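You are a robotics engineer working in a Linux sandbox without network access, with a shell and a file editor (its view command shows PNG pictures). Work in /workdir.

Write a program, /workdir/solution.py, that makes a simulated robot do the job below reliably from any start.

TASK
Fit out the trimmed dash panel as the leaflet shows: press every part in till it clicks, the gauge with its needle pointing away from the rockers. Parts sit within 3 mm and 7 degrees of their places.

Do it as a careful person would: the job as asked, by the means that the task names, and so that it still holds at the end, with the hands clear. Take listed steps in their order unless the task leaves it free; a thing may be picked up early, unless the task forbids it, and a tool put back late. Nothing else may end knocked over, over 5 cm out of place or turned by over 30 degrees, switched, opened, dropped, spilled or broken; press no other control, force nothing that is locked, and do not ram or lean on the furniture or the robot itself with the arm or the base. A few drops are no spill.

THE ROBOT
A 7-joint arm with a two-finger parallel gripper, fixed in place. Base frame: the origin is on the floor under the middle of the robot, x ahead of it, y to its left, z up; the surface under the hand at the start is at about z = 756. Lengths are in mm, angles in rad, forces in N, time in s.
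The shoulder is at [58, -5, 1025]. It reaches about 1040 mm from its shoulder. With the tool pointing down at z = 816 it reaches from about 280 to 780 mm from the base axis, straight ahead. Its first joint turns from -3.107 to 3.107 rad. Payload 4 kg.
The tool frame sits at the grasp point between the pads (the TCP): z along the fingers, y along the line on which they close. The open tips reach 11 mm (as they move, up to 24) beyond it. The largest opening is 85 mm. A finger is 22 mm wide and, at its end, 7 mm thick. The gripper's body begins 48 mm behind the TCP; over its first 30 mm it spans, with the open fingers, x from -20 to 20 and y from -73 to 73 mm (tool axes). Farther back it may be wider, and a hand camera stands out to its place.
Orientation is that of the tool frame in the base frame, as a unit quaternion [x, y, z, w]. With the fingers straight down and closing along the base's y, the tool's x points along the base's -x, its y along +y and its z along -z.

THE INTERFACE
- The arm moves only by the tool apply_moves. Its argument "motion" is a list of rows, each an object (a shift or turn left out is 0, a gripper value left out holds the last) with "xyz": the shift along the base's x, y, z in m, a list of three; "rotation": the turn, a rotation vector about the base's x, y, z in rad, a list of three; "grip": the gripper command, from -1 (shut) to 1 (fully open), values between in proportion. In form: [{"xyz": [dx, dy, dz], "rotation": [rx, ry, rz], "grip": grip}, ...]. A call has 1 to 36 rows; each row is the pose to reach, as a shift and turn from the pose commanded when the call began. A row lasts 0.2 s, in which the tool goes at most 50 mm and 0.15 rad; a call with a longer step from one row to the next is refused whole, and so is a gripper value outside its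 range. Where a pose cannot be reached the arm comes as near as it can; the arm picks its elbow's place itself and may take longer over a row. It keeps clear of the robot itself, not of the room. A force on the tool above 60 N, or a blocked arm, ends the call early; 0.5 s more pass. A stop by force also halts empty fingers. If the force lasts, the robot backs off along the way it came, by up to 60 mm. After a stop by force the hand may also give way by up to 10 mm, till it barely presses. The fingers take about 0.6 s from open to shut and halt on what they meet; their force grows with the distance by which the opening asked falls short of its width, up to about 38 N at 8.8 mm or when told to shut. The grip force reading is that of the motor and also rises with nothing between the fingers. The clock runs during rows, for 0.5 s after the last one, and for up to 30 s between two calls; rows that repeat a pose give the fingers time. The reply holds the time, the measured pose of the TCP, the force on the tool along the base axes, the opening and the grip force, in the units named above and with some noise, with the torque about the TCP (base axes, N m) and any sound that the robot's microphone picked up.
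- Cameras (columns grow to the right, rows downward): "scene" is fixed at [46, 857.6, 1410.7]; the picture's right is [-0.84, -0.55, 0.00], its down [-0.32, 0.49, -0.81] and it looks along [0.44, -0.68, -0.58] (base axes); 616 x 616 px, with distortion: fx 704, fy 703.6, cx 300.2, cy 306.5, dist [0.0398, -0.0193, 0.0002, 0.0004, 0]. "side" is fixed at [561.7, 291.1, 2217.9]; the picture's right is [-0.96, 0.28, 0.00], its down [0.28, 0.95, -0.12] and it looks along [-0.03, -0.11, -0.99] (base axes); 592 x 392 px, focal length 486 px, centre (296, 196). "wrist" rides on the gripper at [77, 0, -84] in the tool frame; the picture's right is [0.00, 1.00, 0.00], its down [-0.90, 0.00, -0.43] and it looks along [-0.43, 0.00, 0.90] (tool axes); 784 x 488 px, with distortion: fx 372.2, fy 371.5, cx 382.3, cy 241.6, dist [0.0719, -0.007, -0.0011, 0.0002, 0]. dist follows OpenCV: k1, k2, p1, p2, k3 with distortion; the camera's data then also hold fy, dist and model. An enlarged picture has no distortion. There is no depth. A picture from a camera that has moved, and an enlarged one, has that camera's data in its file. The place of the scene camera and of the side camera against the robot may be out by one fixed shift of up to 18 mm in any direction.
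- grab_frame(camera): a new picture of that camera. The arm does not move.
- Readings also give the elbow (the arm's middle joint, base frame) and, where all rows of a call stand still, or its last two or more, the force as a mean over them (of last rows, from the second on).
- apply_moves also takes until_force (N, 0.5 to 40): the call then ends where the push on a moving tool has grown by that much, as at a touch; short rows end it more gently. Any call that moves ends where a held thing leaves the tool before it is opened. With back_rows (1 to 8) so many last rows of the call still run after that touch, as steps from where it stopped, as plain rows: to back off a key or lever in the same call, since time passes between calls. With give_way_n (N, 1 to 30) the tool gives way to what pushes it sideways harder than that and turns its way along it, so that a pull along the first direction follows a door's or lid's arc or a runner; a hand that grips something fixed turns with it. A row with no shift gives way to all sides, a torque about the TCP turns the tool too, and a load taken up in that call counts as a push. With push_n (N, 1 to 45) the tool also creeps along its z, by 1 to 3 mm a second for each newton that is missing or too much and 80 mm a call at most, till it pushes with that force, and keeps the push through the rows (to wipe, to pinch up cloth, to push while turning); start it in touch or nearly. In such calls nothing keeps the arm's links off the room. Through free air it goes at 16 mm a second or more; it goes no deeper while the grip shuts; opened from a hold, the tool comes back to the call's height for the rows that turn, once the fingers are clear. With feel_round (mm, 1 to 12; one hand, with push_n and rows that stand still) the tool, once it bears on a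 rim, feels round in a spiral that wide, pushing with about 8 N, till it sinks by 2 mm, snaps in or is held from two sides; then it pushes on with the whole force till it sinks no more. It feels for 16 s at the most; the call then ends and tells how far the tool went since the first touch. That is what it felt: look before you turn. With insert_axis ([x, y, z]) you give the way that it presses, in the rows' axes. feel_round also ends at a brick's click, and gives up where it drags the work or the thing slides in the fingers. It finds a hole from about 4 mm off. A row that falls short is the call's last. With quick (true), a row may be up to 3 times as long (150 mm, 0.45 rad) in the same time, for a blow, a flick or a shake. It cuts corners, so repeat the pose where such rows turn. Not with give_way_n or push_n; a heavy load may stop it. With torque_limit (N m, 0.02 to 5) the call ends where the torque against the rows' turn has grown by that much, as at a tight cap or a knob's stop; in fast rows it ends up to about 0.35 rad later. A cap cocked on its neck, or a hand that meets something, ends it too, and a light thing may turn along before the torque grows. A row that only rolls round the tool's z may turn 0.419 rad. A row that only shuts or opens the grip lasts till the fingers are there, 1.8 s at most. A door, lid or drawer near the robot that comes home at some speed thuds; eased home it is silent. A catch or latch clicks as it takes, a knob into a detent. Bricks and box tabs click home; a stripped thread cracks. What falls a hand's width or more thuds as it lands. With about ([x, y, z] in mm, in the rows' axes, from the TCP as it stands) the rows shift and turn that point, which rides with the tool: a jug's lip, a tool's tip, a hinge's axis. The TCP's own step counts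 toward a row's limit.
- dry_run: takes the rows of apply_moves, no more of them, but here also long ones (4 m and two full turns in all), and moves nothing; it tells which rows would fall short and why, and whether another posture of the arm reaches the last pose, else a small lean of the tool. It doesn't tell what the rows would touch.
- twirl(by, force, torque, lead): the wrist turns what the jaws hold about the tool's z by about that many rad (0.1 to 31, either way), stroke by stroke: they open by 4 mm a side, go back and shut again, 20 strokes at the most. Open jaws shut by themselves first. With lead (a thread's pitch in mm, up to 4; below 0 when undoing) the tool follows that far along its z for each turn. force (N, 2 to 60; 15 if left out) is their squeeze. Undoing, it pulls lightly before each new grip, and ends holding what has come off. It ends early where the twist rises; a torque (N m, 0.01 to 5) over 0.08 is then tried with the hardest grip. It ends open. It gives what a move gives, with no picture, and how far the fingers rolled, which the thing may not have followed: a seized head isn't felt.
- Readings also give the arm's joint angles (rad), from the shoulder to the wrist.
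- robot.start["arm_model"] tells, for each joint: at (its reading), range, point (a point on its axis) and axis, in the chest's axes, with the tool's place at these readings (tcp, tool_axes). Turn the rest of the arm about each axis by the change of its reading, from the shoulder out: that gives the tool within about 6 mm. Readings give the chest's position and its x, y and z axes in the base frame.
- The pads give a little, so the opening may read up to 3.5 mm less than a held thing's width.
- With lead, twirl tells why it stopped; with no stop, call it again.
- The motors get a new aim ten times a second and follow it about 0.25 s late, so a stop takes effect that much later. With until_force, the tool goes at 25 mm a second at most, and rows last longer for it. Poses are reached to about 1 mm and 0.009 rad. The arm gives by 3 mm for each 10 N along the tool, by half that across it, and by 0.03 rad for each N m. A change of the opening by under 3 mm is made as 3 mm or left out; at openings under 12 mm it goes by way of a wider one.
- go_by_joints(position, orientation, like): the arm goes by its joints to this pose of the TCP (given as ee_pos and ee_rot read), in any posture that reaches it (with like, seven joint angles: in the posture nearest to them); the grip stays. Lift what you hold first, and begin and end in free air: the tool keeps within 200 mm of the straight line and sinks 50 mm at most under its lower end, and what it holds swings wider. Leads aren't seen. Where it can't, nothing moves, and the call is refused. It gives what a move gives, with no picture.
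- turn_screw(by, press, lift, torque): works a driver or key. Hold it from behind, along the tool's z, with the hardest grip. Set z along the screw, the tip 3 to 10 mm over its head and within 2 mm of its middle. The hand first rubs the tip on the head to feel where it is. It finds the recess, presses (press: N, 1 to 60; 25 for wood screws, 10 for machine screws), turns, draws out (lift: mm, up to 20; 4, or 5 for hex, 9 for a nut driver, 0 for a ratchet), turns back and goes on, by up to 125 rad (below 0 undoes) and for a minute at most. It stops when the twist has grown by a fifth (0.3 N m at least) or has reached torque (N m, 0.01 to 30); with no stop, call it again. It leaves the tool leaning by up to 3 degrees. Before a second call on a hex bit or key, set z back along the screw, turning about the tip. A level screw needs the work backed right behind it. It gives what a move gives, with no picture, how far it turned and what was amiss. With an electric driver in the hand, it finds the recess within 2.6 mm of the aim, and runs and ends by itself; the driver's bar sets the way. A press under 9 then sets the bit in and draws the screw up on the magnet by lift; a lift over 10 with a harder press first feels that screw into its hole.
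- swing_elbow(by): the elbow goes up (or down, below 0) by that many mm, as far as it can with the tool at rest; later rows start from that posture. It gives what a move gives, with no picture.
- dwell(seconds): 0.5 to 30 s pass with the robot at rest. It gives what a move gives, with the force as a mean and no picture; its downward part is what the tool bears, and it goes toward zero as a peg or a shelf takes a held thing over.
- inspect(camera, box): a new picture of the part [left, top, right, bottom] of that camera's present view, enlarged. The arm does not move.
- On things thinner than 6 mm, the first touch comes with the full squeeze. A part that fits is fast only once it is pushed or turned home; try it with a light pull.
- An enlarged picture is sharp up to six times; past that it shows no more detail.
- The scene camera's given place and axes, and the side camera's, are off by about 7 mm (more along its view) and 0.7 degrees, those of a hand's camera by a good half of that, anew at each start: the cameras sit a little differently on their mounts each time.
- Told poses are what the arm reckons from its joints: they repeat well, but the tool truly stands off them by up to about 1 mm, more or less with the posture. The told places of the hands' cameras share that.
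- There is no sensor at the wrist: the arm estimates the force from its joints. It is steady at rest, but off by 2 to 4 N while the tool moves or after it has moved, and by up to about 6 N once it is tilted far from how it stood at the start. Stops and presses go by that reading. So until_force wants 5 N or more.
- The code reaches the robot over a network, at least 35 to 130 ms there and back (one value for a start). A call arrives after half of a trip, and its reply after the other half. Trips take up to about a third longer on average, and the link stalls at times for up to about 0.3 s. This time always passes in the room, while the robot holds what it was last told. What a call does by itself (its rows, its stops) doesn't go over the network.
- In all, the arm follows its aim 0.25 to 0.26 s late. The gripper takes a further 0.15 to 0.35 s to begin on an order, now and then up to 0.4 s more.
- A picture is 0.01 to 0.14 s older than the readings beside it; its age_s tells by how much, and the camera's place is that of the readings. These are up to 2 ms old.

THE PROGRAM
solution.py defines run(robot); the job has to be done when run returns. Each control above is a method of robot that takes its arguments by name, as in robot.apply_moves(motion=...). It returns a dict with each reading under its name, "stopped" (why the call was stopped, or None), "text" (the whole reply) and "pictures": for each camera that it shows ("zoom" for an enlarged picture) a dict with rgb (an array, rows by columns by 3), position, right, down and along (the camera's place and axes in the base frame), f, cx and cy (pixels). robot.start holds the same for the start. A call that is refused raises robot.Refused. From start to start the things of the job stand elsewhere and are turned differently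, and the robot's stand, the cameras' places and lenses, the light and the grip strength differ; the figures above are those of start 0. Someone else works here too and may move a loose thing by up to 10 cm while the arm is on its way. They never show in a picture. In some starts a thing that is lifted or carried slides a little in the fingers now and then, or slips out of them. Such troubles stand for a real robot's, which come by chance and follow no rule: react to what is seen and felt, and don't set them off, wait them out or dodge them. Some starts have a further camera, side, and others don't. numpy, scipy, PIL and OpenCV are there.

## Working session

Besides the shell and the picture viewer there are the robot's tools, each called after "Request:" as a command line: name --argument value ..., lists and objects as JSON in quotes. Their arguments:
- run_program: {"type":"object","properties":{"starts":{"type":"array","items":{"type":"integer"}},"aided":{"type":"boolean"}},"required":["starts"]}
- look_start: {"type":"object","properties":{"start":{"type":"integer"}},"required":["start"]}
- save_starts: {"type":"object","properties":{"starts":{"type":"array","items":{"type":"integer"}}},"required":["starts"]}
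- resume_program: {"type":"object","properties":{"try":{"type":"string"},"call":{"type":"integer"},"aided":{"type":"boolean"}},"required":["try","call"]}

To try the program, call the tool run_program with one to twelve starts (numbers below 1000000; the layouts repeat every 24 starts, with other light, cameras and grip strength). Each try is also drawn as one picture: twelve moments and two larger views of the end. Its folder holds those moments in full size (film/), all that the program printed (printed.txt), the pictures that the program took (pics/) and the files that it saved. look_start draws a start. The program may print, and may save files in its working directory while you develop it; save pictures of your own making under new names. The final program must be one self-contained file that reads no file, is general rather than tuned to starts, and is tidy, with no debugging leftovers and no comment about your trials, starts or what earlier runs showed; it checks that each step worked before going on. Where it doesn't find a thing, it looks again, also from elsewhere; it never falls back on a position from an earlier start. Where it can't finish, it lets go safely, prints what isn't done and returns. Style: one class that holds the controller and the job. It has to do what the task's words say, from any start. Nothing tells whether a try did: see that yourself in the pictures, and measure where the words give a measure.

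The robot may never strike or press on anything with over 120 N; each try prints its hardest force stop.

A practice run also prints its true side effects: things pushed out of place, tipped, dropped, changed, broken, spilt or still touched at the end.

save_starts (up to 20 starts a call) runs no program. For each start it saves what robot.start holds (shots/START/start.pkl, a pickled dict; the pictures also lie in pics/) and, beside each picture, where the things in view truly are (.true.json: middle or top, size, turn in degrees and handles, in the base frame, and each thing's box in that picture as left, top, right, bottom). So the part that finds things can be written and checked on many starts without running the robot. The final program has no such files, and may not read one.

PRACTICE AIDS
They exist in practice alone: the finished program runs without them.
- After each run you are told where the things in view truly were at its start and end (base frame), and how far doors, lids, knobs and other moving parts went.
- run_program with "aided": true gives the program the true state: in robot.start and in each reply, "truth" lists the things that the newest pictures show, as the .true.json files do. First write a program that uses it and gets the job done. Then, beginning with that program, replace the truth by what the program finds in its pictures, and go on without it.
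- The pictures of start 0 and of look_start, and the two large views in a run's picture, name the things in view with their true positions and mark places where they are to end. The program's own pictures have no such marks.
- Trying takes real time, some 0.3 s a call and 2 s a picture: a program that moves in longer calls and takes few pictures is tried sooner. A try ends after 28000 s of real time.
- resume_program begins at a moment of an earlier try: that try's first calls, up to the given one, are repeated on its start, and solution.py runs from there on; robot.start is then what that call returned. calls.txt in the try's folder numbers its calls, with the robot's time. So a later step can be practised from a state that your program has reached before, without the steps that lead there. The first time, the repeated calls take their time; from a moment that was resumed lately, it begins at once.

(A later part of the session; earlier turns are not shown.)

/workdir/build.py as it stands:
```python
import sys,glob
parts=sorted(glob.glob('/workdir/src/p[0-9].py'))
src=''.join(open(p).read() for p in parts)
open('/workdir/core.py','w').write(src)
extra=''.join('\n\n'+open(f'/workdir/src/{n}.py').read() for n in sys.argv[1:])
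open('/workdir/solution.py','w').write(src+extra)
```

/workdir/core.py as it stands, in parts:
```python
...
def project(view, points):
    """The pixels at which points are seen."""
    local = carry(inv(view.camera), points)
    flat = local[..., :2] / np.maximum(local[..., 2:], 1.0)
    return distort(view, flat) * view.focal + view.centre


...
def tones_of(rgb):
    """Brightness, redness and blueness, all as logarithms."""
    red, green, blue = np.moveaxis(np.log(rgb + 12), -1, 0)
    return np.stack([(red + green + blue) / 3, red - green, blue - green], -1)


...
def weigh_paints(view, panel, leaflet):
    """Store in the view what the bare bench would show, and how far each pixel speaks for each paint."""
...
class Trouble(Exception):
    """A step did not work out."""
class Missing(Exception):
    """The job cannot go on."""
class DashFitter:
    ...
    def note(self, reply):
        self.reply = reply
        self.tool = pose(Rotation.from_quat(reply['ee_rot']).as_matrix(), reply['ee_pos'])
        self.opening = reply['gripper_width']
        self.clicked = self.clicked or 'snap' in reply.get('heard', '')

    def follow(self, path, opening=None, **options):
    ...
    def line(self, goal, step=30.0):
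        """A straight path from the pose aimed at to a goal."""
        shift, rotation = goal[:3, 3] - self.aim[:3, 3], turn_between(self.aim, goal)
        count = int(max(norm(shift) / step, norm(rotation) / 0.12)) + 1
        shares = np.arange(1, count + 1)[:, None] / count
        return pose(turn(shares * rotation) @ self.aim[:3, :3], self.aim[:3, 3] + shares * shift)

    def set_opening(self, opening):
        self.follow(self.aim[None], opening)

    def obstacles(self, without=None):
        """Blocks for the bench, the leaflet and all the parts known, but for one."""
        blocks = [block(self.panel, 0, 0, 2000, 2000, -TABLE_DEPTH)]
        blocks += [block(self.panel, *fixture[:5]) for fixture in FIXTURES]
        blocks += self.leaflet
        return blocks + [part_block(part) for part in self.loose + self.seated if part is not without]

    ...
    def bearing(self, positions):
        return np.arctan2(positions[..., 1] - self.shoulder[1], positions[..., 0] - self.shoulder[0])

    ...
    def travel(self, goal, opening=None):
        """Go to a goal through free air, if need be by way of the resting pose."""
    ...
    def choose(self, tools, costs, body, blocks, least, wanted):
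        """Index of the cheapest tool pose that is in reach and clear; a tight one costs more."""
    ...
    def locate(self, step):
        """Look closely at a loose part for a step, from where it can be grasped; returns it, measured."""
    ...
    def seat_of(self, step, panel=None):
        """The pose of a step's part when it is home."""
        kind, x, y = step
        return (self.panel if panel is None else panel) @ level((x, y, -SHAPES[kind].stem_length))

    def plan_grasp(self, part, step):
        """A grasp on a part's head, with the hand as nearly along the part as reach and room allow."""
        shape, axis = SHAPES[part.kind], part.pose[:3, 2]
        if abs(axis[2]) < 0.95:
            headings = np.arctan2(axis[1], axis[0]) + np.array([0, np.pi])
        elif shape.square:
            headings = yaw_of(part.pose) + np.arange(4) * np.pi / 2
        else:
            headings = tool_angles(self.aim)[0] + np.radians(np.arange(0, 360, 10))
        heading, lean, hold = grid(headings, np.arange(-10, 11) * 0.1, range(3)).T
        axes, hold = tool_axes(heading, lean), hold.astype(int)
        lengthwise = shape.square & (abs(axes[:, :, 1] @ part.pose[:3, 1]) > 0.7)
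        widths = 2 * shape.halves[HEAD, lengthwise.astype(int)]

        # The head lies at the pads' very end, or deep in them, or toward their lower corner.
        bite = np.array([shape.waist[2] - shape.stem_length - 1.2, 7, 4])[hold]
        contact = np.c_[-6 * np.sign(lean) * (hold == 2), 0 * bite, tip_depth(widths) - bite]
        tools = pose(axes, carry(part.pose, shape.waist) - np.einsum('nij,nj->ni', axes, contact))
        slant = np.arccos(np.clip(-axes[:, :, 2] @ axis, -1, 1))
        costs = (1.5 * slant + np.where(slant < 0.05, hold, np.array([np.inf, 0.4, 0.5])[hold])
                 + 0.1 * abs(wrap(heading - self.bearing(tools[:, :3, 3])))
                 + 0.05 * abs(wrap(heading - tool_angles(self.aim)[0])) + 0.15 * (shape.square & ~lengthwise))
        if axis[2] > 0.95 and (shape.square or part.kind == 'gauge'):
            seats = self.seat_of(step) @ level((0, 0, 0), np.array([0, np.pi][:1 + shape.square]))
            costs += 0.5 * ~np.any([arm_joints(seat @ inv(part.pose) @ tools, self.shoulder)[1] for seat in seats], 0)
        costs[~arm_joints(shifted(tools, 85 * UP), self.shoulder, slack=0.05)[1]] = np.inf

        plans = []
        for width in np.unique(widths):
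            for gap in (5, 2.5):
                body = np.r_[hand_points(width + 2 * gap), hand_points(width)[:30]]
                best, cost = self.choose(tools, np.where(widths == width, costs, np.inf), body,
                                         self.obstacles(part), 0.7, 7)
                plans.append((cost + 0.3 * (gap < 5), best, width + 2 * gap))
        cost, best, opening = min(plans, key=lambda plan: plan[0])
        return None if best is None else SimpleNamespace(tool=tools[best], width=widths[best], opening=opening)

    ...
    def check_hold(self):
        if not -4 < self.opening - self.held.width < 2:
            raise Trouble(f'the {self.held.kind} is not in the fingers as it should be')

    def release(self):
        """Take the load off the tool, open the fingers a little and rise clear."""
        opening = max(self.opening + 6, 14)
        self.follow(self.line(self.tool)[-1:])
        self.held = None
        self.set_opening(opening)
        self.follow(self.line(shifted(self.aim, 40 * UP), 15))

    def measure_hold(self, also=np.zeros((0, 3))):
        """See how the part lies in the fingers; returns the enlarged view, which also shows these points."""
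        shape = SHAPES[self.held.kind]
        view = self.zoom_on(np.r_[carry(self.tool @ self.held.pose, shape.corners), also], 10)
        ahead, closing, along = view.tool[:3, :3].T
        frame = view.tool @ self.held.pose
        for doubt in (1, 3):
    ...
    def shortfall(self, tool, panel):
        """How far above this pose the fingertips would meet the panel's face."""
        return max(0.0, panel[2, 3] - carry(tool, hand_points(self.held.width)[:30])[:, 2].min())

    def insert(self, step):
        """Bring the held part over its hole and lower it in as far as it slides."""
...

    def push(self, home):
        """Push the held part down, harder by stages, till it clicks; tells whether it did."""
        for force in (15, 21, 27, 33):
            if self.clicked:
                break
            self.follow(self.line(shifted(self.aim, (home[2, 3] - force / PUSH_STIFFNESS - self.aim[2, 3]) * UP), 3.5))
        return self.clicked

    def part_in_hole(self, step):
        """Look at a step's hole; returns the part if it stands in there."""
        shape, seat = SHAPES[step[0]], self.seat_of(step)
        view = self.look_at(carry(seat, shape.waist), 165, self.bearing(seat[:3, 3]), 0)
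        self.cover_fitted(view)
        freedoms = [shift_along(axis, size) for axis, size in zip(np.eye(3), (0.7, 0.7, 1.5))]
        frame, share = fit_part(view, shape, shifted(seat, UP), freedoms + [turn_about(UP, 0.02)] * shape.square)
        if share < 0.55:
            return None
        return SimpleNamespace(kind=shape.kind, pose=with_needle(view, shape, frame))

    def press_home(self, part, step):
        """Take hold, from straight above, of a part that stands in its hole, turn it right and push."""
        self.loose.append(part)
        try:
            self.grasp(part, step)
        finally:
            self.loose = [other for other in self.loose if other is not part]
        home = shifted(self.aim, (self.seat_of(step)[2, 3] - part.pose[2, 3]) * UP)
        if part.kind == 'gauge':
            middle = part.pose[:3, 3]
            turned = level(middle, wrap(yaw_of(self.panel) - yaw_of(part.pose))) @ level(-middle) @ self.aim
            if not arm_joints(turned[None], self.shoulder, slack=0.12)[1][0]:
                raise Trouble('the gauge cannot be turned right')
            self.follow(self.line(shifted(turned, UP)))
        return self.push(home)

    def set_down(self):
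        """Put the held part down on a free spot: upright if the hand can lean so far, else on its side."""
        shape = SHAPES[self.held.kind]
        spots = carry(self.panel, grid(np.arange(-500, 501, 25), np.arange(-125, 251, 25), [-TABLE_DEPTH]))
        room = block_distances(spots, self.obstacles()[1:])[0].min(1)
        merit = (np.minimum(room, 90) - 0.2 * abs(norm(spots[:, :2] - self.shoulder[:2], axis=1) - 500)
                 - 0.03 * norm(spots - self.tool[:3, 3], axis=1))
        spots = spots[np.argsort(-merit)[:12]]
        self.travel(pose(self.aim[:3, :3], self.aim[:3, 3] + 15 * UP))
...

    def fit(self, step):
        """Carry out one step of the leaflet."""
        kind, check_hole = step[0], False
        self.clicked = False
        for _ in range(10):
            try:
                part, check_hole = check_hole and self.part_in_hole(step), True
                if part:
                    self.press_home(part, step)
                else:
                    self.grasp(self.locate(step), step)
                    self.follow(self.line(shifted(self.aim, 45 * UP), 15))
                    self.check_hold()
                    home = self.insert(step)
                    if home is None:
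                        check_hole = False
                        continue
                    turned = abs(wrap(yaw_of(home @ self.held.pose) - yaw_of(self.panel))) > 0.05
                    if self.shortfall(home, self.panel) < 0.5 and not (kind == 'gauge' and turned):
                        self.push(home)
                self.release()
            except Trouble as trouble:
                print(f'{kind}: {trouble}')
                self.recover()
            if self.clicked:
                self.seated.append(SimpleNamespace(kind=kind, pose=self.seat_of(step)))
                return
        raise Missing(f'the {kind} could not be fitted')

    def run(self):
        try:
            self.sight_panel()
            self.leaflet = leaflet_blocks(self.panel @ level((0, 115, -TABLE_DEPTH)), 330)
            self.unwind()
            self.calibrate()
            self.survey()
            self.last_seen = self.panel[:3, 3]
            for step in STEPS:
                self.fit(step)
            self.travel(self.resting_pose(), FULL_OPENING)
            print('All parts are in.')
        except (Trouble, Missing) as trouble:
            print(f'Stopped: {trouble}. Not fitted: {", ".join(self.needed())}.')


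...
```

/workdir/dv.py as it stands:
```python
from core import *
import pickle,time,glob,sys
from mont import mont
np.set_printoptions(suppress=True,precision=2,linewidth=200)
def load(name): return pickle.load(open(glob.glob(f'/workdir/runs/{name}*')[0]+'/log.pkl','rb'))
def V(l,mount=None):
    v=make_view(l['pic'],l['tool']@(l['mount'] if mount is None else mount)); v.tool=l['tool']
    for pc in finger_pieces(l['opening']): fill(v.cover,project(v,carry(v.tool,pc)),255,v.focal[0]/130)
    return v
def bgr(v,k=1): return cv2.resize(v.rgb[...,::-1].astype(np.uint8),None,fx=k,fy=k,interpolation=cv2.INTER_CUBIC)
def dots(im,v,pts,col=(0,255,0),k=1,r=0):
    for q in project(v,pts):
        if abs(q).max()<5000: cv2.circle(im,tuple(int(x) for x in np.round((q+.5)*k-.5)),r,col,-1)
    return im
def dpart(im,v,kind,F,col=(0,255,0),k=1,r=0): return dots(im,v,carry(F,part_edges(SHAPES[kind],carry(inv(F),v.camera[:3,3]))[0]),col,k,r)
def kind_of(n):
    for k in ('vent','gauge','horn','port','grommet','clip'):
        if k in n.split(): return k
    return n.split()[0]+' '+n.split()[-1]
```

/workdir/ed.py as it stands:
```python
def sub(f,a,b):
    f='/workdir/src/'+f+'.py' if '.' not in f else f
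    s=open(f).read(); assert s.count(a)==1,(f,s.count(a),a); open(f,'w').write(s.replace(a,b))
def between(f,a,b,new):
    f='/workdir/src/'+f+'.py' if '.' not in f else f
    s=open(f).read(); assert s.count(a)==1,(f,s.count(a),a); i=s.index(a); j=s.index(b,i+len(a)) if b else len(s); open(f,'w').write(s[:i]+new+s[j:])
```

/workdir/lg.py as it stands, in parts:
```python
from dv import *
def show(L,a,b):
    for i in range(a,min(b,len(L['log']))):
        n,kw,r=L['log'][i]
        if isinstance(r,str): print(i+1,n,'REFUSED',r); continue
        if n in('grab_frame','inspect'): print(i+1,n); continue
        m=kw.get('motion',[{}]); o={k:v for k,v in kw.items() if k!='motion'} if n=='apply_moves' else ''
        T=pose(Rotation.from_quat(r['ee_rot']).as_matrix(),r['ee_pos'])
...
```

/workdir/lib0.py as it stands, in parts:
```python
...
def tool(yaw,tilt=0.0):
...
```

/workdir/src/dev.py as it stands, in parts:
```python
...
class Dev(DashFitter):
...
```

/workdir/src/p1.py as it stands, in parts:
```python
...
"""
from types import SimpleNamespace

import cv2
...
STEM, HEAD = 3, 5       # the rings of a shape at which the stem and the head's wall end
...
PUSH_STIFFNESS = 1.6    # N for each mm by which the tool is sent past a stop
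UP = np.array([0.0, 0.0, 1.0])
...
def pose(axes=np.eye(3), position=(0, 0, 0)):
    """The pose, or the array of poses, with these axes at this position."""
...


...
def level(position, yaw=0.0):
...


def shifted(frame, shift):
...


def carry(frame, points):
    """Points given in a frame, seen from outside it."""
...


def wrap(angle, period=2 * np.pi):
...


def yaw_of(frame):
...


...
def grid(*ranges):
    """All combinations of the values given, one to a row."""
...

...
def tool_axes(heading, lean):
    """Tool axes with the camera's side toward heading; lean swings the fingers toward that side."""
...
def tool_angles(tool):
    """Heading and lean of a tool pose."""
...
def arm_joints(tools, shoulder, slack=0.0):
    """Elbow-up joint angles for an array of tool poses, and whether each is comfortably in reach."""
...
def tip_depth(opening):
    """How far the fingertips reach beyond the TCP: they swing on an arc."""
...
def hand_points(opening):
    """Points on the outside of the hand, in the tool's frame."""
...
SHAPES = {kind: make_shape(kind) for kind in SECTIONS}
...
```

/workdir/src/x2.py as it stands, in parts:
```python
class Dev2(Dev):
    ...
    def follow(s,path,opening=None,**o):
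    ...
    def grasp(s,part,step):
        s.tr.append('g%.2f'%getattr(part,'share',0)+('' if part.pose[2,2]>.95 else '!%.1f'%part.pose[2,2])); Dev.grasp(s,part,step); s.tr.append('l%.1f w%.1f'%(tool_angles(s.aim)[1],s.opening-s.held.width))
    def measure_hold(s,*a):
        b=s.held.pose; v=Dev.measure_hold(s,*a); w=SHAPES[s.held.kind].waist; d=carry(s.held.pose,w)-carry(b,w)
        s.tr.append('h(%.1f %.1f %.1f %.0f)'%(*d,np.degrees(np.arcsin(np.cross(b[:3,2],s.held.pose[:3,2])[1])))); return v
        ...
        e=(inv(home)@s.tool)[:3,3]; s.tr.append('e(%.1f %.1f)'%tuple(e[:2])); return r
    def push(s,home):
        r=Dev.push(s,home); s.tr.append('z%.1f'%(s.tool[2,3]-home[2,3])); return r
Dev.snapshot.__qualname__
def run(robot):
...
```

```bash
cd /workdir && python - <<'E'
import sys; sys.path.insert(0,'/workdir')
from lg import *
L=load('011')
print(L['views'][41]['truth'][0])
for i in range(41,56):
    v=L['views'][i]
    print(i,v['call'],v['tag'][1],len(v['seated']),[np.round(t.get('top') or t.get('centre') or t.get('position'),0).tolist() for t in v['truth'] if 'clip' in t['name']] if v['truth'] else None)
show(L,230,300)
E
```

```text
{'name': 'round air vent', 'centre': [586.0, 298.0, 786.0], 'size': [58.0, 58.0, 28.0], 'yaw': -174.0, 'tilt': 0, 'foot_top_z': [772.0, 800.0]}
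41 272 locate 15 [[366.0, 436.0, 751.0], [471.0, 404.0, 751.0], [381.0, 319.0, 751.0], [363.0, 361.0, 751.0]]
42 280 part_in_hole 15 [[363.0, 535.0, 751.0], [471.0, 404.0, 751.0], [381.0, 319.0, 751.0], [363.0, 361.0, 751.0]]
43 282 locate 15 [[363.0, 535.0, 751.0], [471.0, 404.0, 751.0], [381.0, 319.0, 751.0], [363.0, 361.0, 751.0]]
44 288 measure_hold 15 [[363.0, 535.0, 751.0], [471.0, 404.0, 751.0], [622.0, 342.0, 834.0], [363.0, 361.0, 751.0]]
45 298 locate 16 [[363.0, 535.0, 751.0], [471.0, 404.0, 751.0], [622.0, 343.0, 787.0], [363.0, 361.0, 751.0]]
46 300 locate 16 [[363.0, 535.0, 751.0], [471.0, 404.0, 751.0], [622.0, 343.0, 787.0], [363.0, 361.0, 751.0]]
47 306 measure_hold 16 [[363.0, 535.0, 751.0], [623.0, 57.0, 834.0], [622.0, 343.0, 787.0], [363.0, 361.0, 751.0]]
48 314 locate 17 [[363.0, 535.0, 751.0], [623.0, 57.0, 787.0], [622.0, 343.0, 787.0], [363.0, 361.0, 751.0]]
49 320 measure_hold 17 [[363.0, 535.0, 751.0], [623.0, 57.0, 787.0], [622.0, 343.0, 787.0], [467.0, 343.0, 834.0]]
50 330 <lambda> 18 [[363.0, 535.0, 751.0], [622.0, 58.0, 787.0], [622.0, 344.0, 787.0], [466.0, 344.0, 787.0]]
51 332 locate 18 [[363.0, 535.0, 751.0], [622.0, 58.0, 787.0], [622.0, 344.0, 787.0], [466.0, 344.0, 787.0]]
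52 334 <lambda> 18 [[363.0, 535.0, 751.0], [622.0, 58.0, 787.0], [622.0, 344.0, 787.0], [466.0, 344.0, 787.0]]
53 336 locate 18 [[363.0, 535.0, 751.0], [622.0, 58.0, 787.0], [622.0, 344.0, 787.0], [466.0, 344.0, 787.0]]
54 338 <lambda> 18 [[363.0, 535.0, 751.0], [622.0, 58.0, 787.0], [622.0, 344.0, 787.0], [466.0, 344.0, 787.0]]
55 340 locate 18 [[363.0, 535.0, 751.0], [622.0, 58.0, 787.0], [622.0, 344.0, 787.0], [466.0, 344.0, 787.0]]
231 grab_frame
232 apply 3 [ 19.4   9.4 -49. ] g38.0 {} t358.0 [699.7 303.6 787.5] hl [0.37 0.  ] F [1.1 0.1 0.2] w 38.1 0.1  
233 apply 4 [  0.    0.  -13.8]  {'until_force': 7} t359.4 [699.6 303.7 773.9] hl [0.37 0.  ] F [0.2 0.5 1.5] w 38.1 0.1  
234 apply 1 [0. 0. 0.] g0.0 {} t360.5 [699.5 303.6 773.7] hl [0.37 0.  ] F [0.2 0.4 1.4] w 25.8 37.8  
235 apply 4 [ 0.  0. 45.]  {} t361.9 [699.7 303.7 818.8] hl [0.37 0.  ] F [ 0.5  0.  -0.1] w 25.8 38.6  
236 apply 8 [-217.5    2.    39.7]  {} t364.1 [482.2 304.9 858.5] hl [0.54 0.01] F [ 0.6  0.3 -0.2] w 25.8 38.1  
237 inspect
238 apply 3 [  1.2   0.1 -32.7]  {} t365.4 [483.  305.1 825. ] hl [0.54 0.02] F [0.3 0.1 0.6] w 25.8 38.0  
239 apply 6 [  0.   0. -12.]  {'until_force': 6} t367.1 [482.9 305.2 821. ] hl [0.54 0.02] F [0.9 0.1 0.7] w 25.8 38.0  stopped in row 6: the force on the tool changed by
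240 apply 2 [0. 0. 0.]  {'push_n': 10, 'feel_round': 3, 'insert_axis': [0, 0, -1]} t369.5 [483.  305.3 814.4] hl [0.54 0.01] F [ 0.2 -0.4  1.7] w 25.8 38.2  stopped in row 2: it sank and bears again, or is h
241 apply 4 [  0.    0.  -10.7]  {} t370.9 [483.1 305.4 814. ] hl [0.54 0.01] F [-4.8 -4.3 20.4] w 25.8 38.1  
242 apply 2 [ 0.   0.  -3.8]  {} t371.8 [483.3 305.8 813.7] hl [0.54 0.01] F [-6.2 -5.4 26.1] w 25.8 37.8 snap 
243 apply 1 [ 0.3  0.5 13.7]  {} t372.7 [483.2 305.8 814.5] hl [0.54 0.01] F [-0.2 -0.8  3.8] w 25.8 37.9 pop 
244 apply 1 [0. 0. 0.] g31.8 {} t373.9 [483.3 305.6 813.4] hl [0.54 0.01] F [ 1.1 -0.5  0.9] w 32.0 0.0  
245 apply 3 [ 0.  0. 40.]  {} t375.1 [483.3 305.8 853.8] hl [0.54 0.01] F [ 0.3 -0.1 -0.7] w 32.0 0.0  
246 apply 9 [ 16.7 261.6 -22.4] g85.0 {} t377.4 [499.7 568.1 830.7] hl [0.89 0.2 ] F [0.3 0.3 0.4] w 85.3 0.1  
247 grab_frame
248 apply 3 [ 23.6  33.3 -41.2] g38.0 {} t379.1 [523.9 600.6 790.1] hl [0.89 0.2 ] F [ 1.1  0.5 -0.1] w 38.4 0.1  
249 apply 5 [  0.   0. -17.]  {'until_force': 7} t380.7 [523.9 600.9 772.2] hl [0.89 0.2 ] F [0.6 0.6 1.4] w 38.4 0.1  
250 apply 1 [0. 0. 0.] g0.0 {} t381.9 [523.9 600.9 772.2] hl [0.89 0.2 ] F [0.8 0.6 1.4] w 26.9 37.9  
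251 apply 4 [ 0.  0. 45.]  {} t383.3 [524.2 600.3 817.4] hl [0.89 0.2 ] F [ 0.4  0.3 -0.2] w 26.9 38.3  
252 apply 16 [ -39.7 -506.7   39.6]  {} t387.1 [484.5  93.8 857. ] hl [-0.33  0.2 ] F [0.7 0.8 1. ] w 26.9 37.6  
253 inspect
254 apply 3 [  0.4  -0.  -32.5]  {} t388.4 [484.   94.  824.6] hl [-0.33  0.21] F [-1.2  0.7  0.6] w 26.9 38.2  
255 apply 5 [ 0.   0.  -9.2]  {'until_force': 6} t390.0 [484.4  94.5 815.8] hl [-0.33  0.21] F [-1.1  0.3  0.8] w 26.9 37.6  
256 apply 1 [ 0.1  0.5 -0.3]  {} t390.8 [484.6  94.5 815.4] hl [-0.33  0.21] F [-0.5  0.4  1.5] w 26.9 37.6  
257 apply 1 [0. 0. 0.] g32.9 {} t391.9 [484.5  94.6 815.4] hl [-0.33  0.21] F [-0.8  0.3  0.7] w 32.3 0.1  
258 apply 3 [ 0.  0. 40.]  {} t393.1 [484.4  94.5 855.9] hl [-0.33  0.21] F [-0.5  1.6 -0.6] w 32.3 0.2  
259 apply 7 [-26.7  -7.6  12.1] g85.0 {} t395.1 [457.8  87.3 866.8] hl [0.22 0.  ] F [0.4 0.2 0.8] w 85.3 0.0  
260 grab_frame
261 apply 3 [ 24.2   8.3 -38.4] g38.0 {} t396.9 [482.5  95.7 828.8] hl [0.22 0.  ] F [-0.4  0.6  0.4] w 38.4 0.1  
262 apply 4 [  0.    0.  -13.8]  {'until_force': 7} t398.3 [481.7  95.4 815.5] hl [ 0.22 -0.  ] F [-0.4 -0.5  0.6] w 38.4 0.1  
263 apply 1 [0. 0. 0.] g0.0 {} t399.9 [481.7  95.4 815.7] hl [ 0.22 -0.  ] F [-0.4 -0.3  0.5] w 27.2 37.7  
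264 apply 3 [  0.    0.  -10.4]  {} t401.0 [482.1  95.4 815.2] hl [0.22 0.  ] F [-5.6 -1.8 20.7] w 27.2 37.4  
265 apply 2 [ 0.   0.  -3.8]  {} t402.0 [482.3  95.2 813.4] hl [0.22 0.  ] F [-7.1 -2.  27.2] w 26.9 37.5  
266 apply 2 [ 0.   0.  -3.8]  {} t403.0 [482.3  95.2 813.4] hl [0.22 0.  ] F [-8.8 -2.3 33.5] w 26.9 37.3  
267 apply 2 [ 0.   0.  -3.8]  {} t403.9 [482.3  95.2 813.4] hl [0.22 0.  ] F [-10.7  -3.   41.8] w 26.9 38.2  
268 apply 1 [ 0.4  0.  19.5]  {} t404.7 [482.3  95.2 813.5] hl [0.22 0.  ] F [-0.6 -0.2  2.9] w 26.9 37.8  
269 apply 1 [0. 0. 0.] g32.9 {} t405.9 [482.4  95.3 812.9] hl [0.22 0.  ] F [-0.4 -0.2  0.8] w 32.6 0.0 snap 
270 apply 3 [ 0.  0. 40.]  {} t407.1 [482.2  95.4 852.5] hl [0.22 0.  ] F [ 0.9  0.7 -0.6] w 32.6 0.1  
271 apply 11 [-128.9  319.2  -11.8] g85.0 {} t410.0 [353.5 414.8 841.1] hl [ 0.92 -0.  ] F [ 0.6 -0.1 -0.3] w 85.3 0.0  
272 grab_frame
273 apply 3 [ 12.   20.8 -48.1] g26.0 {} t411.9 [365.8 435.6 792.8] hl [0.92 0.  ] F [-0.4  0.   0. ] w 25.8 0.1  
274 apply 4 [  0.    0.  -14.4]  {'until_force': 7} t413.3 [365.7 435.9 778.7] hl [0.92 0.  ] F [-0.2 -0.2  0.8] w 25.8 0.0  
275 apply 1 [0. 0. 0.] g0.0 {} t414.7 [365.7 436.  778.7] hl [0.92 0.  ] F [-0.3 -0.2  0.8] w 0.0 30.2  
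276 apply 1 [0. 0. 0.]  {} t415.5 [365.8 436.  778.7] hl [0.92 0.  ] F [-0.3 -0.2  0.8] w 0.0 29.8  
277 apply 1 [0. 0. 0.] g14.0 {} t416.6 [365.7 436.  778.7] hl [0.92 0.  ] F [-0.2 -0.2  0.7] w 13.9 0.0  
278 apply 3 [ 0.  0. 40.]  {} t417.8 [365.9 435.3 819.1] hl [0.92 0.  ] F [0.4 1.5 0. ] w 13.9 0.0  
279 apply 9 [ 236.2 -108.1   49.3] g85.0 {} t420.2 [601.7 326.8 867.8] hl [ 0.55 -0.  ] F [0.7 0.4 0.4] w 84.7 0.2  
280 grab_frame
281 apply 8 [-237.   -26.6  -26.5] g85.0 {} t422.6 [364.9 300.4 841.5] hl [ 0.72 -0.  ] F [1. 0. 0.] w 84.7 0.1  
282 grab_frame
283 apply 3 [ 15.6  16.9 -48.1] g26.0 {} t424.6 [380.4 317.4 793.5] hl [0.73 0.  ] F [ 0.4 -0.3  1.1] w 25.5 0.2  
284 apply 4 [  0.    0.  -14.4]  {'until_force': 7} t426.0 [380.4 317.6 778.8] hl [0.73 0.  ] F [0.4 0.  0.6] w 25.5 0.0  
285 apply 1 [0. 0. 0.] g0.0 {} t427.1 [380.4 317.7 779. ] hl [0.73 0.  ] F [ 0.4 -0.1  0.9] w 16.0 38.3  
286 apply 4 [ 0.  0. 45.]  {} t428.5 [380.3 317.7 824.1] hl [0.73 0.  ] F [ 0.3 -0.4 -0.5] w 16.0 37.6  
287 apply 8 [241.2  24.5  38.1]  {} t430.7 [621.1 341.9 861.5] hl [0.72 0.  ] F [ 0.1 -0.3  0.8] w 16.0 37.7  
288 inspect
289 apply 3 [  1.4   0.2 -29.9]  {} t432.0 [623.1 342.  831.5] hl [0.72 0.01] F [0.5 0.4 0.5] w 16.0 37.7  
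290 apply 1 [0.1 1.  0.8]  {} t432.8 [623.3 343.3 833.1] hl [0.72 0.01] F [0.1 0.4 0.2] w 16.0 38.0  
291 apply 8 [  0.    0.  -16.8]  {'until_force': 6} t434.5 [623.  343.5 826.9] hl [0.72 0.01] F [ 0.  -0.2  0.7] w 16.0 37.9  stopped in row 6: the force on the tool changed by
292 apply 2 [0. 0. 0.]  {'push_n': 10, 'feel_round': 3, 'insert_axis': [0, 0, -1]} t441.9 [620.3 341.7 816.6] hl [0.72 0.03] F [1.5 0.9 1.3] w 16.0 38.1  stopped in row 2: it sank and bears again, or is h
293 apply 4 [  0.    0.  -11.1]  {} t443.2 [620.7 342.2 815.1] hl [0.72 0.03] F [-2.9 -1.9 14.7] w 16.0 37.4 snap 
294 apply 1 [0.4 0.5 9.6]  {} t444.0 [620.8 342.2 815.1] hl [0.71 0.03] F [1.4 0.7 1.1] w 16.0 37.5  
295 apply 1 [0. 0. 0.] g22.0 {} t445.2 [620.3 342.  814.6] hl [0.71 0.03] F [0.3 0.4 1.2] w 22.4 0.0  
296 apply 3 [ 0.  0. 40.]  {} t446.4 [621.2 342.3 854.6] hl [0.72 0.03] F [ 0.3  0.  -0.3] w 22.4 0.0  
297 apply 5 [-114.   -36.8   36.5] g85.0 {} t448.2 [505.7 305.8 891.5] hl [1.07 0.  ] F [ 0.5  1.4 -0.2] w 85.3 0.1  
298 grab_frame
299 apply 6 [-34.6  76.5 -50. ] g85.0 {} t450.4 [471.8 381.7 841.6] hl [ 1.59 -0.  ] F [ 0.3 -0.4  1.5] w 85.3 0.0  
300 grab_frame
```

```bash
cd /workdir && python - <<'E'
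import sys; sys.path.insert(0,'/workdir')
from lg import *
L=load('011')
for i in (41,42,50,53,60,-1):
    v=L['views'][i]
    print(i,v['call'],v['tag'][1],[t for t in v['truth'] if 'clip' in t['name']][0])
for i,v in enumerate(L['views']):
    if i>49 and i<85: print(i,v['call'],v['tag'][1],[(k,carry(p,SHAPES[k].waist).round(),p[2,2].round(1)) for k,p in v['loose']])
print(L['panel'])
ims=[bgr(V(L['views'][i])) for i in (41,50,51,53)]
cv2.imwrite('tmp/a.png',np.vstack([np.hstack(ims[:2]),np.hstack(ims[2:])]))
E
```

```text
41 272 locate {'name': 'white push clip', 'centre': [366.0, 436.0, 751.0], 'size': [16.0, 16.0, 22.0], 'yaw': 125.0, 'tilt': 0, 'foot_top_z': [740.0, 762.0]}
42 280 part_in_hole {'name': 'white push clip', 'centre': [363.0, 535.0, 751.0], 'size': [16.0, 16.0, 22.0], 'yaw': -77.0, 'tilt': 180, 'foot_top_z': [740.0, 762.0]}
50 330 <lambda> {'name': 'white push clip', 'centre': [363.0, 535.0, 751.0], 'size': [16.0, 16.0, 22.0], 'yaw': -77.0, 'tilt': 180, 'foot_top_z': [740.0, 762.0]}
53 336 locate {'name': 'white push clip', 'centre': [363.0, 535.0, 751.0], 'size': [16.0, 16.0, 22.0], 'yaw': -77.0, 'tilt': 180, 'foot_top_z': [740.0, 762.0]}
60 350 <lambda> {'name': 'white push clip', 'centre': [363.0, 535.0, 751.0], 'size': [16.0, 16.0, 22.0], 'yaw': -77.0, 'tilt': 180, 'foot_top_z': [740.0, 762.0]}
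-1 660 locate {'name': 'white push clip', 'centre': [363.0, 536.0, 751.0], 'size': [16.0, 16.0, 22.0], 'yaw': -76.0, 'tilt': 180, 'foot_top_z': [740.0, 762.0]}
50 330 <lambda> []
51 332 locate [('clip', array([362., 536., 744.]), np.float64(-1.0))]
52 334 <lambda> []
53 336 locate [('clip', array([363., 534., 757.]), np.float64(1.0))]
54 338 <lambda> []
55 340 locate [('clip', array([363., 534., 757.]), np.float64(1.0))]
56 342 <lambda> []
57 344 locate [('clip', array([363., 534., 757.]), np.float64(1.0))]
58 346 <lambda> []
59 348 locate [('clip', array([362., 534., 757.]), np.float64(1.0))]
60 350 <lambda> []
61 352 locate [('clip', array([363., 534., 757.]), np.float64(1.0))]
62 354 <lambda> []
63 356 locate [('clip', array([363., 534., 757.]), np.float64(1.0))]
64 362 measure_hold []
65 364 measure_hold []
66 370 part_in_hole []
67 372 <lambda> []
68 374 locate [('clip', array([363., 535., 757.]), np.float64(1.0))]
69 376 <lambda> []
70 378 locate [('clip', array([363., 535., 757.]), np.float64(1.0))]
71 380 <lambda> []
72 382 locate [('clip', array([363., 535., 757.]), np.float64(1.0))]
73 384 <lambda> []
74 386 locate [('clip', array([363., 535., 757.]), np.float64(1.0))]
75 392 measure_hold []
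76 394 measure_hold []
77 400 part_in_hole []
78 402 <lambda> []
79 404 locate [('clip', array([362., 535., 757.]), np.float64(1.0))]
80 410 measure_hold []
81 412 measure_hold []
82 418 part_in_hole []
83 420 <lambda> []
84 422 locate [('clip', array([363., 535., 757.]), np.float64(1.0))]
[[  0.     1.     0.   544.5 ]
 [ -1.     0.     0.   199.87]
 [  0.     0.     1.   789.48]
 [  0.     0.     0.     1.  ]]
```

View /workdir/tmp/a.png

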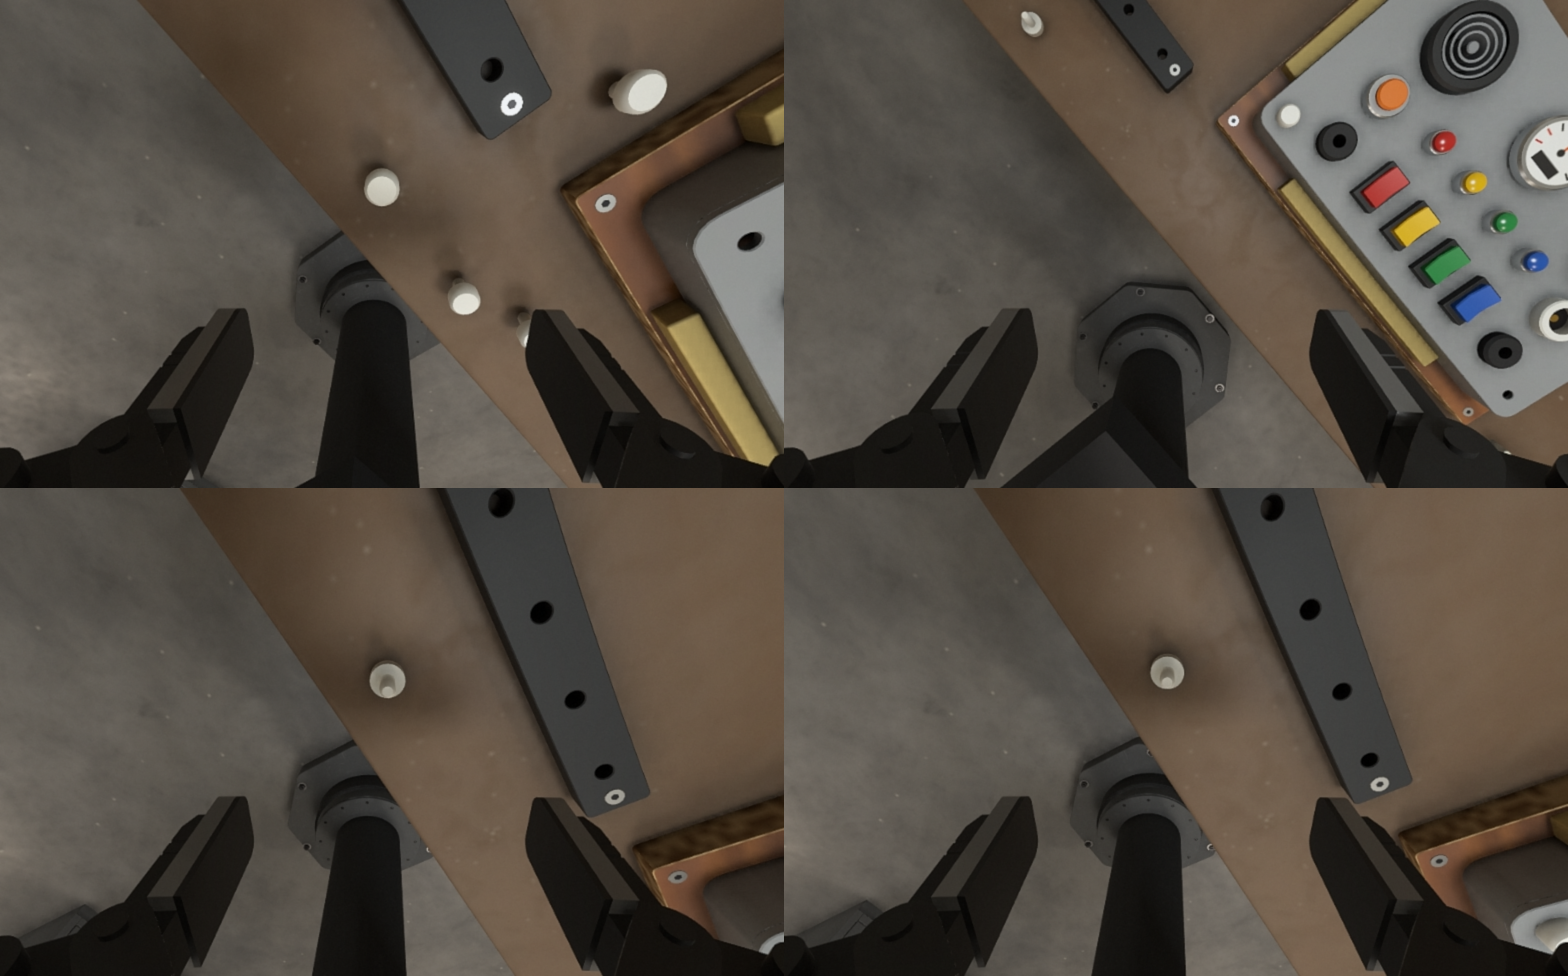

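```bash
cd /workdir && python - <<'E'
import sys; sys.path.insert(0,'/workdir')
from lg import *
L=load('011')
for i in range(269,281):
    n,kw,r=L['log'][i]
    print(i+1,n,list(r.get('pictures',{})),[(t['centre'],t['tilt'],t['yaw']) for t in r.get('truth',[]) if 'clip' in t['name']][:1],[(t['centre'],t['tilt']) for t in r.get('truth',[]) if 'grom' in t['name']])
print(L['log'][273][2]['text'])
print(L['log'][273][2].keys())
E
```

```text
270 apply_moves [] [([366.0, 436.0, 751.0], 0, 125.0)] [([483.0, 306.0, 790.0], 0), ([483.0, 95.0, 789.0], 0)]
271 apply_moves [] [([366.0, 436.0, 751.0], 0, 125.0)] [([483.0, 306.0, 790.0], 0), ([483.0, 95.0, 789.0], 0)]
272 grab_frame ['wrist'] [([366.0, 436.0, 751.0], 0, 125.0)] [([483.0, 306.0, 790.0], 0), ([483.0, 95.0, 789.0], 0)]
273 apply_moves [] [([363.0, 535.0, 751.0], 180, -77.0)] [([483.0, 306.0, 790.0], 0), ([483.0, 95.0, 789.0], 0)]
274 apply_moves [] [([363.0, 535.0, 751.0], 180, -77.0)] [([483.0, 306.0, 790.0], 0), ([483.0, 95.0, 789.0], 0)]
275 apply_moves [] [([363.0, 535.0, 751.0], 180, -77.0)] [([483.0, 306.0, 790.0], 0), ([483.0, 95.0, 789.0], 0)]
276 apply_moves [] [([363.0, 535.0, 751.0], 180, -77.0)] [([483.0, 306.0, 790.0], 0), ([483.0, 95.0, 789.0], 0)]
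277 apply_moves [] [([363.0, 535.0, 751.0], 180, -77.0)] [([483.0, 306.0, 790.0], 0), ([483.0, 95.0, 789.0], 0)]
278 apply_moves [] [([363.0, 535.0, 751.0], 180, -77.0)] [([483.0, 306.0, 790.0], 0), ([483.0, 95.0, 789.0], 0)]
279 apply_moves [] [([363.0, 535.0, 751.0], 180, -77.0)] [([483.0, 306.0, 790.0], 0), ([483.0, 95.0, 789.0], 0)]
280 grab_frame ['wrist'] [([363.0, 535.0, 751.0], 180, -77.0)] [([483.0, 306.0, 790.0], 0), ([483.0, 95.0, 789.0], 0)]
281 apply_moves [] [([363.0, 535.0, 751.0], 180, -77.0)] [([483.0, 306.0, 790.0], 0), ([483.0, 95.0, 789.0], 0)]
t: 413.3
ee_pos: [365.7, 435.9, 778.7]
ee_rot: [0.896, 0.444, 0.001, 0.0]
contact_force: [-0.2, -0.2, 0.8]
ft_torque: [-0.13, -0.04, 0.14]
gripper_width: 25.8
grip_force: 0.0
joint angles: [0.885, 0.833, -0.12, 1.525, 0.126, 0.791, -0.134]
elbow: [261.0, 236.8, 1309.1]
joints allow a turn about the tool's z of: [3.84, -3.84]
chest position: [-0.0, -0.1, 1024.9]
chest axes: [[1.0, 0.0, 0.0], [0.0, 1.0, 0.0], [0.0, 0.0, 1.0]]
dict_keys(['stopped', 'text', 't', 'ee_pos', 'ee_rot', 'contact_force', 'ft_torque', 'gripper_width', 'grip_force', 'joint angles', 'elbow', "joints allow a turn about the tool's z of", 'chest position', 'chest axes', 'truth', 'pictures'])
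```

```bash
cd /workdir && python - <<'E'
from ed import *
sub('p1','from types import SimpleNamespace\n','import re\nfrom types import SimpleNamespace\n')
sub('p5',"""        self.clicked = self.clicked or 'snap' in reply.get('heard', '')
""","""        for sound in re.findall('snap|pop', reply.get('heard', '')):
            self.clicked = sound == 'snap'
""")
between('p6',"    def plan_grasp(self, part, step):","        plans = []\n",'''    def plan_grasp(self, part, step):
        """A grasp with the hand as nearly along the part as reach and room allow.

        It takes the head, or the stem of a part that stands on its head.
        """
        shape, axis = SHAPES[part.kind], part.pose[:3, 2]
        ring, middle = (STEM, (shape.stem_length - 8.4) * UP) if axis[2] < -0.8 else (HEAD, shape.waist)
        if abs(axis[2]) < 0.95:
            headings = np.arctan2(axis[1], axis[0]) + np.array([0, np.pi])
        elif shape.square:
            headings = yaw_of(part.pose) + np.arange(4) * np.pi / 2
        else:
            headings = tool_angles(self.aim)[0] + np.radians(np.arange(0, 360, 10))
        heading, lean, hold = grid(headings, np.arange(-10, 11) * 0.1, range(3)).T
        axes, hold = tool_axes(heading, lean), hold.astype(int)
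        lengthwise = shape.square & (abs(axes[:, :, 1] @ part.pose[:3, 1]) > 0.7)
        widths = 2 * shape.halves[ring, lengthwise.astype(int)]

        # The part lies at the pads' very end, or deep in them, or toward their lower corner.
        bite = np.array([shape.waist[2] - shape.stem_length - 1.8, 7, 4])[hold]
        contact = np.c_[-6 * np.sign(lean) * (hold == 2), 0 * bite, tip_depth(widths) - bite]
        tools = pose(axes, carry(part.pose, middle) - np.einsum('nij,nj->ni', axes, contact))
        slant = np.arccos(np.clip(-axes[:, :, 2] @ axis, -1, 1))
        costs = (1.5 * slant + np.where(slant < 0.05, hold, np.array([np.inf, 0.4, 0.5])[hold])
                 + 0.1 * abs(wrap(heading - self.bearing(tools[:, :3, 3])))
                 + 0.05 * abs(wrap(heading - tool_angles(self.aim)[0])) + 0.15 * (shape.square & ~lengthwise))
        if ring == STEM:
            costs[hold != 2] = np.inf
        if axis[2] > 0.95 and (shape.square or part.kind == 'gauge'):
            seats = self.seat_of(step) @ level((0, 0, 0), np.array([0, np.pi][:1 + shape.square]))
            costs += 0.5 * ~np.any([arm_joints(seat @ inv(part.pose) @ tools, self.shoulder)[1] for seat in seats], 0)
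        costs[~arm_joints(shifted(tools, 85 * UP), self.shoulder, slack=0.05)[1]] = np.inf

''')
between('p6',"    def release(self):","    def measure_hold",'''    def release(self):
        """Ease off any push, open the fingers a little and rise clear."""
        opening = max(self.opening + 6, 14)
        self.ease_off()
        self.held = None
        self.set_opening(opening)
        self.follow(self.line(shifted(self.aim, 40 * UP), 15))

    def ease_off(self):
        """Bring the aim back to just below the tool, so that it bears down only lightly."""
        if self.aim[2, 3] < self.tool[2, 3] - 3:
            self.follow(shifted(self.aim, (self.tool[2, 3] - 2.5 - self.aim[2, 3]) * UP)[None])

''')
between('p6',"    def push(self, home):","    def part_in_hole",'''    def push(self, home, forces):
        """Push down, harder by stages, till the part clicks."""
        for force in forces:
            if not self.clicked:
                depth = self.aim[2, 3] - home[2, 3] + force / PUSH_STIFFNESS
                self.follow(self.line(shifted(self.aim, -depth * UP), 3.5))

''')
between('p6',"    def press_home(self, part, step):","    def set_down",'''    def turn_gauge(self, part, step):
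        """Take hold of the gauge where it stands in its hole, and turn its needle right."""
        self.loose.append(part)
        try:
            self.grasp(part, step)
        finally:
            self.loose = [other for other in self.loose if other is not part]
        middle, error = part.pose[:3, 3], wrap(yaw_of(self.panel) - yaw_of(part.pose))
        goals = level(middle, error * np.linspace(1, 0, 13)) @ level(-middle) @ self.aim
        self.follow(self.line(shifted(goals[arm_joints(goals, self.shoulder, slack=0.12)[1].argmax()], UP)))
        self.release()

    def press_top(self, step):
        """Press a part that stands in its hole home with the tips of the shut fingers."""
        shape = SHAPES[step[0]]
        top = carry(self.seat_of(step), (0, 0, shape.height + tip_depth(0)))
        headings = yaw_of(self.panel) + np.arange(4) * np.pi / 2
        tools = pose(tool_axes(headings, 0), top)
        best, _ = self.choose(tools, 0.1 * abs(wrap(headings - self.bearing(top))), hand_points(0),
                              self.obstacles(), 0, 7)
        if best is None:
            raise Trouble(f'no room to press on the {shape.kind}')
        self.travel(shifted(tools[best], 30 * UP), 0)
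        self.follow(self.line(shifted(tools[best], 10 * UP), 10))
        if self.follow(self.line(shifted(tools[best], -7 * UP), 2), until_force=6):
            raise Trouble(f'the {shape.kind} is not in its hole')
        self.push(self.tool, (17, 23, 29, 35))
        self.follow(self.line(shifted(tools[best], 40 * UP), 15))

''')
between('p6',"    def fit(self, step):","    def run(self):",'''    def askew(self, kind, frame):
        """Whether a part in this pose is a gauge with its needle off."""
        return kind == 'gauge' and abs(wrap(yaw_of(frame) - yaw_of(self.panel))) > 0.05

    def fetch(self, step):
        """Bring a step's part into its hole, and push it home if the grasp allows that."""
        self.grasp(self.locate(step), step)
        self.follow(self.line(shifted(self.aim, 45 * UP), 15))
        self.check_hold()
        home = self.insert(step)
        if home is not None:
            if self.shortfall(home, self.panel) < 0.5 and not self.askew(step[0], home @ self.held.pose):
                self.push(home, (15, 21, 27))
            self.release()

    def fit(self, step):
        """Carry out one step of the leaflet."""
        kind = step[0]
        self.clicked = False
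        for attempt in range(10):
            try:
                part = self.part_in_hole(step) if attempt else None
                if part is None:
                    self.fetch(step)
                elif self.askew(kind, part.pose):
                    self.turn_gauge(part, step)
                else:
                    self.press_top(step)
            except Trouble as trouble:
                print(f'{kind}: {trouble}')
                self.recover()
            if self.clicked:
                self.seated.append(SimpleNamespace(kind=kind, pose=self.seat_of(step)))
                return
        raise Missing(f'the {kind} could not be fitted')

''')
sub('x2.py' if False else '/workdir/src/x2.py',"""    def push(s,home):
        r=Dev.push(s,home); s.tr.append('z%.1f'%(s.tool[2,3]-home[2,3])); return r""","""    def push(s,home,f):
        r=Dev.push(s,home,f); s.tr.append(('z' if s.held else 'TOP')+'%.1f'%(s.tool[2,3]-home[2,3])); return r
    def set_down(s):
        s.tr.append('SETDOWN#%d'%len(s.robot.log)); return Dev.set_down(s)
    def search(s,k):
        s.tr.append('SEARCH#%d'%len(s.robot.log)); return Dev.search(s,k)
    def recover(s):
        s.tr.append('RECOVER#%d'%len(s.robot.log)); return Dev.recover(s)""")
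E
python build.py dev x2 && python - <<'E'
import sys; sys.path.insert(0,'/workdir')
from lg import *
L=load('011')
ims=[]
for i in (50,51,53):
    l=L['views'][i]; v=V(l)
    weigh_paints(v,l['panel'],l['leaflet'])
    p=project(v,np.array([363,535,748.])).astype(int)
    t=tones_of(cv2.GaussianBlur(v.rgb,(0,0),.7)); 
    print(i,p,v.rgb[p[1],p[0]],v.rgb[p[1]+40,p[0]+40],v.evidence['white'][p[1]-20:p[1]+20:4,p[0]-20:p[0]+20:4].round(1))
    t0=np.median(t[(v.support<745)&(v.table_like>.5)],0)
    print((t-t0)[p[1]-12:p[1]+13:6,p[0]-12:p[0]+13:6].reshape(-1,3)[::3])
E
```

```text
50 [247  21] [151. 146. 133.] [102.  83.  65.] [[-1.  -1.  -0.9 -1.  -1.  -0.9 -1.  -1.  -1.  -1. ]
 [-1.  -1.  -1.  -1.  -1.  -0.9 -0.9 -1.  -1.  -1. ]
 [-1.  -1.  -1.  -0.9 -1.  -1.  -1.  -1.  -1.  -1. ]
 [-1.  -1.  -0.9  1.   0.9  0.8  0.1 -0.9 -0.9 -0.9]
 [-1.  -0.9 -1.   1.   1.   0.5  0.9  0.2 -1.  -1. ]
 [-1.  -0.9 -1.   0.2  0.7  0.4  0.7  1.  -0.9 -1. ]
 [-1.  -1.  -1.   0.3  0.4  0.2  0.8  1.  -0.6 -1. ]
 [-0.9 -1.  -1.  -0.1  0.9  0.9  0.9  0.9 -0.8 -1. ]
 [-1.  -1.  -1.  -1.  -0.3  0.8  0.5 -0.3 -1.  -1. ]
 [-1.  -1.  -1.  -1.  -1.  -0.9 -0.9 -1.  -1.  -1. ]]
[[-0.17  0.09 -0.09]
 [-0.18  0.08 -0.08]
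 [ 0.73 -0.08  0.06]
 [-0.21  0.08 -0.09]
 [ 0.45 -0.06  0.03]
 [-0.21  0.09 -0.09]
 [ 0.66 -0.08  0.06]
 [-0.27  0.06 -0.07]
 [-0.3   0.07 -0.08]]
51 [387 191] [94. 87. 75.] [90. 75. 60.] [[-1.  -1.  -1.  -1.  -1.  -1.  -1.  -1.  -1.  -1. ]
 [-1.  -1.  -0.9 -0.9 -0.5  0.3 -0.2 -0.9 -1.  -1. ]
 [-1.  -0.8 -0.2  0.3  0.4  0.5  0.6  0.7  0.2 -1. ]
 [-1.  -0.9  0.3  0.3  0.4  0.4  0.5  0.6  0.8  0. ]
 [-1.   0.2  0.2  0.2  0.2  0.2  0.3  0.6  0.7  0.5]
 [-1.   0.2  0.2  0.2 -0.1  0.1  0.2  0.3  0.6  0.7]
 [-1.   0.2  0.2  0.2 -0.   0.2  0.2  0.3  0.6  0.6]
 [-1.   0.2  0.2  0.2  0.2  0.7  0.2  0.2  0.5  0.2]
 [-1.  -1.   0.2  0.2  0.7  0.8  0.7  0.2  0.4 -1. ]
 [-1.  -1.  -1.   0.2  0.3  0.8  0.8  0.2 -1.  -1. ]]
[[-0.07 -0.08  0.04]
 [ 0.49 -0.14  0.1 ]
 [ 0.32 -0.13  0.08]
 [ 0.5  -0.14  0.1 ]
 [-0.01 -0.09  0.04]
 [ 0.36 -0.12  0.07]
 [ 0.2  -0.12  0.06]
 [ 0.32 -0.11  0.06]
 [ 0.44 -0.12  0.09]]
53 [383 183] [98. 91. 78.] [98. 82. 64.] [[-1.  -1.  -1.  -1.  -1.  -1.  -1.  -1.  -1.  -1. ]
 [-1.  -1.  -1.  -0.9 -0.9 -0.8 -0.9 -1.  -1.  -1. ]
 [-1.  -1.  -0.9  0.2  0.4  0.4  0.5  0.3 -0.9 -1. ]
 [-1.  -0.9  0.3  0.3  0.3  0.4  0.4  0.7  0.5 -1. ]
 [-1.   0.2  0.3  0.2  0.2  0.2  0.3  0.5  0.6  0.4]
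 [-1.   0.2  0.2  0.2 -0.1  0.1  0.2  0.4  0.5  0.2]
 [-1.   0.2  0.2  0.2  0.1  0.2  0.2  0.3  0.5  0.1]
 [-1.  -0.8  0.2  0.2  0.4  0.8  0.3  0.4  0.5 -0.9]
 [-1.  -1.   0.2  0.2  0.7  0.7  0.7  0.4  0.2 -1. ]
 [-1.  -1.  -1.  -0.2  0.2  0.6  0.3 -0.3 -1.  -1. ]]
[[-0.34 -0.05  0.01]
 [ 0.44 -0.13  0.1 ]
 [ 0.3  -0.13  0.08]
 [ 0.49 -0.14  0.1 ]
 [-0.02 -0.09  0.04]
 [ 0.34 -0.12  0.07]
 [ 0.24 -0.11  0.07]
 [ 0.42 -0.12  0.07]
 [ 0.26 -0.1   0.07]]
```

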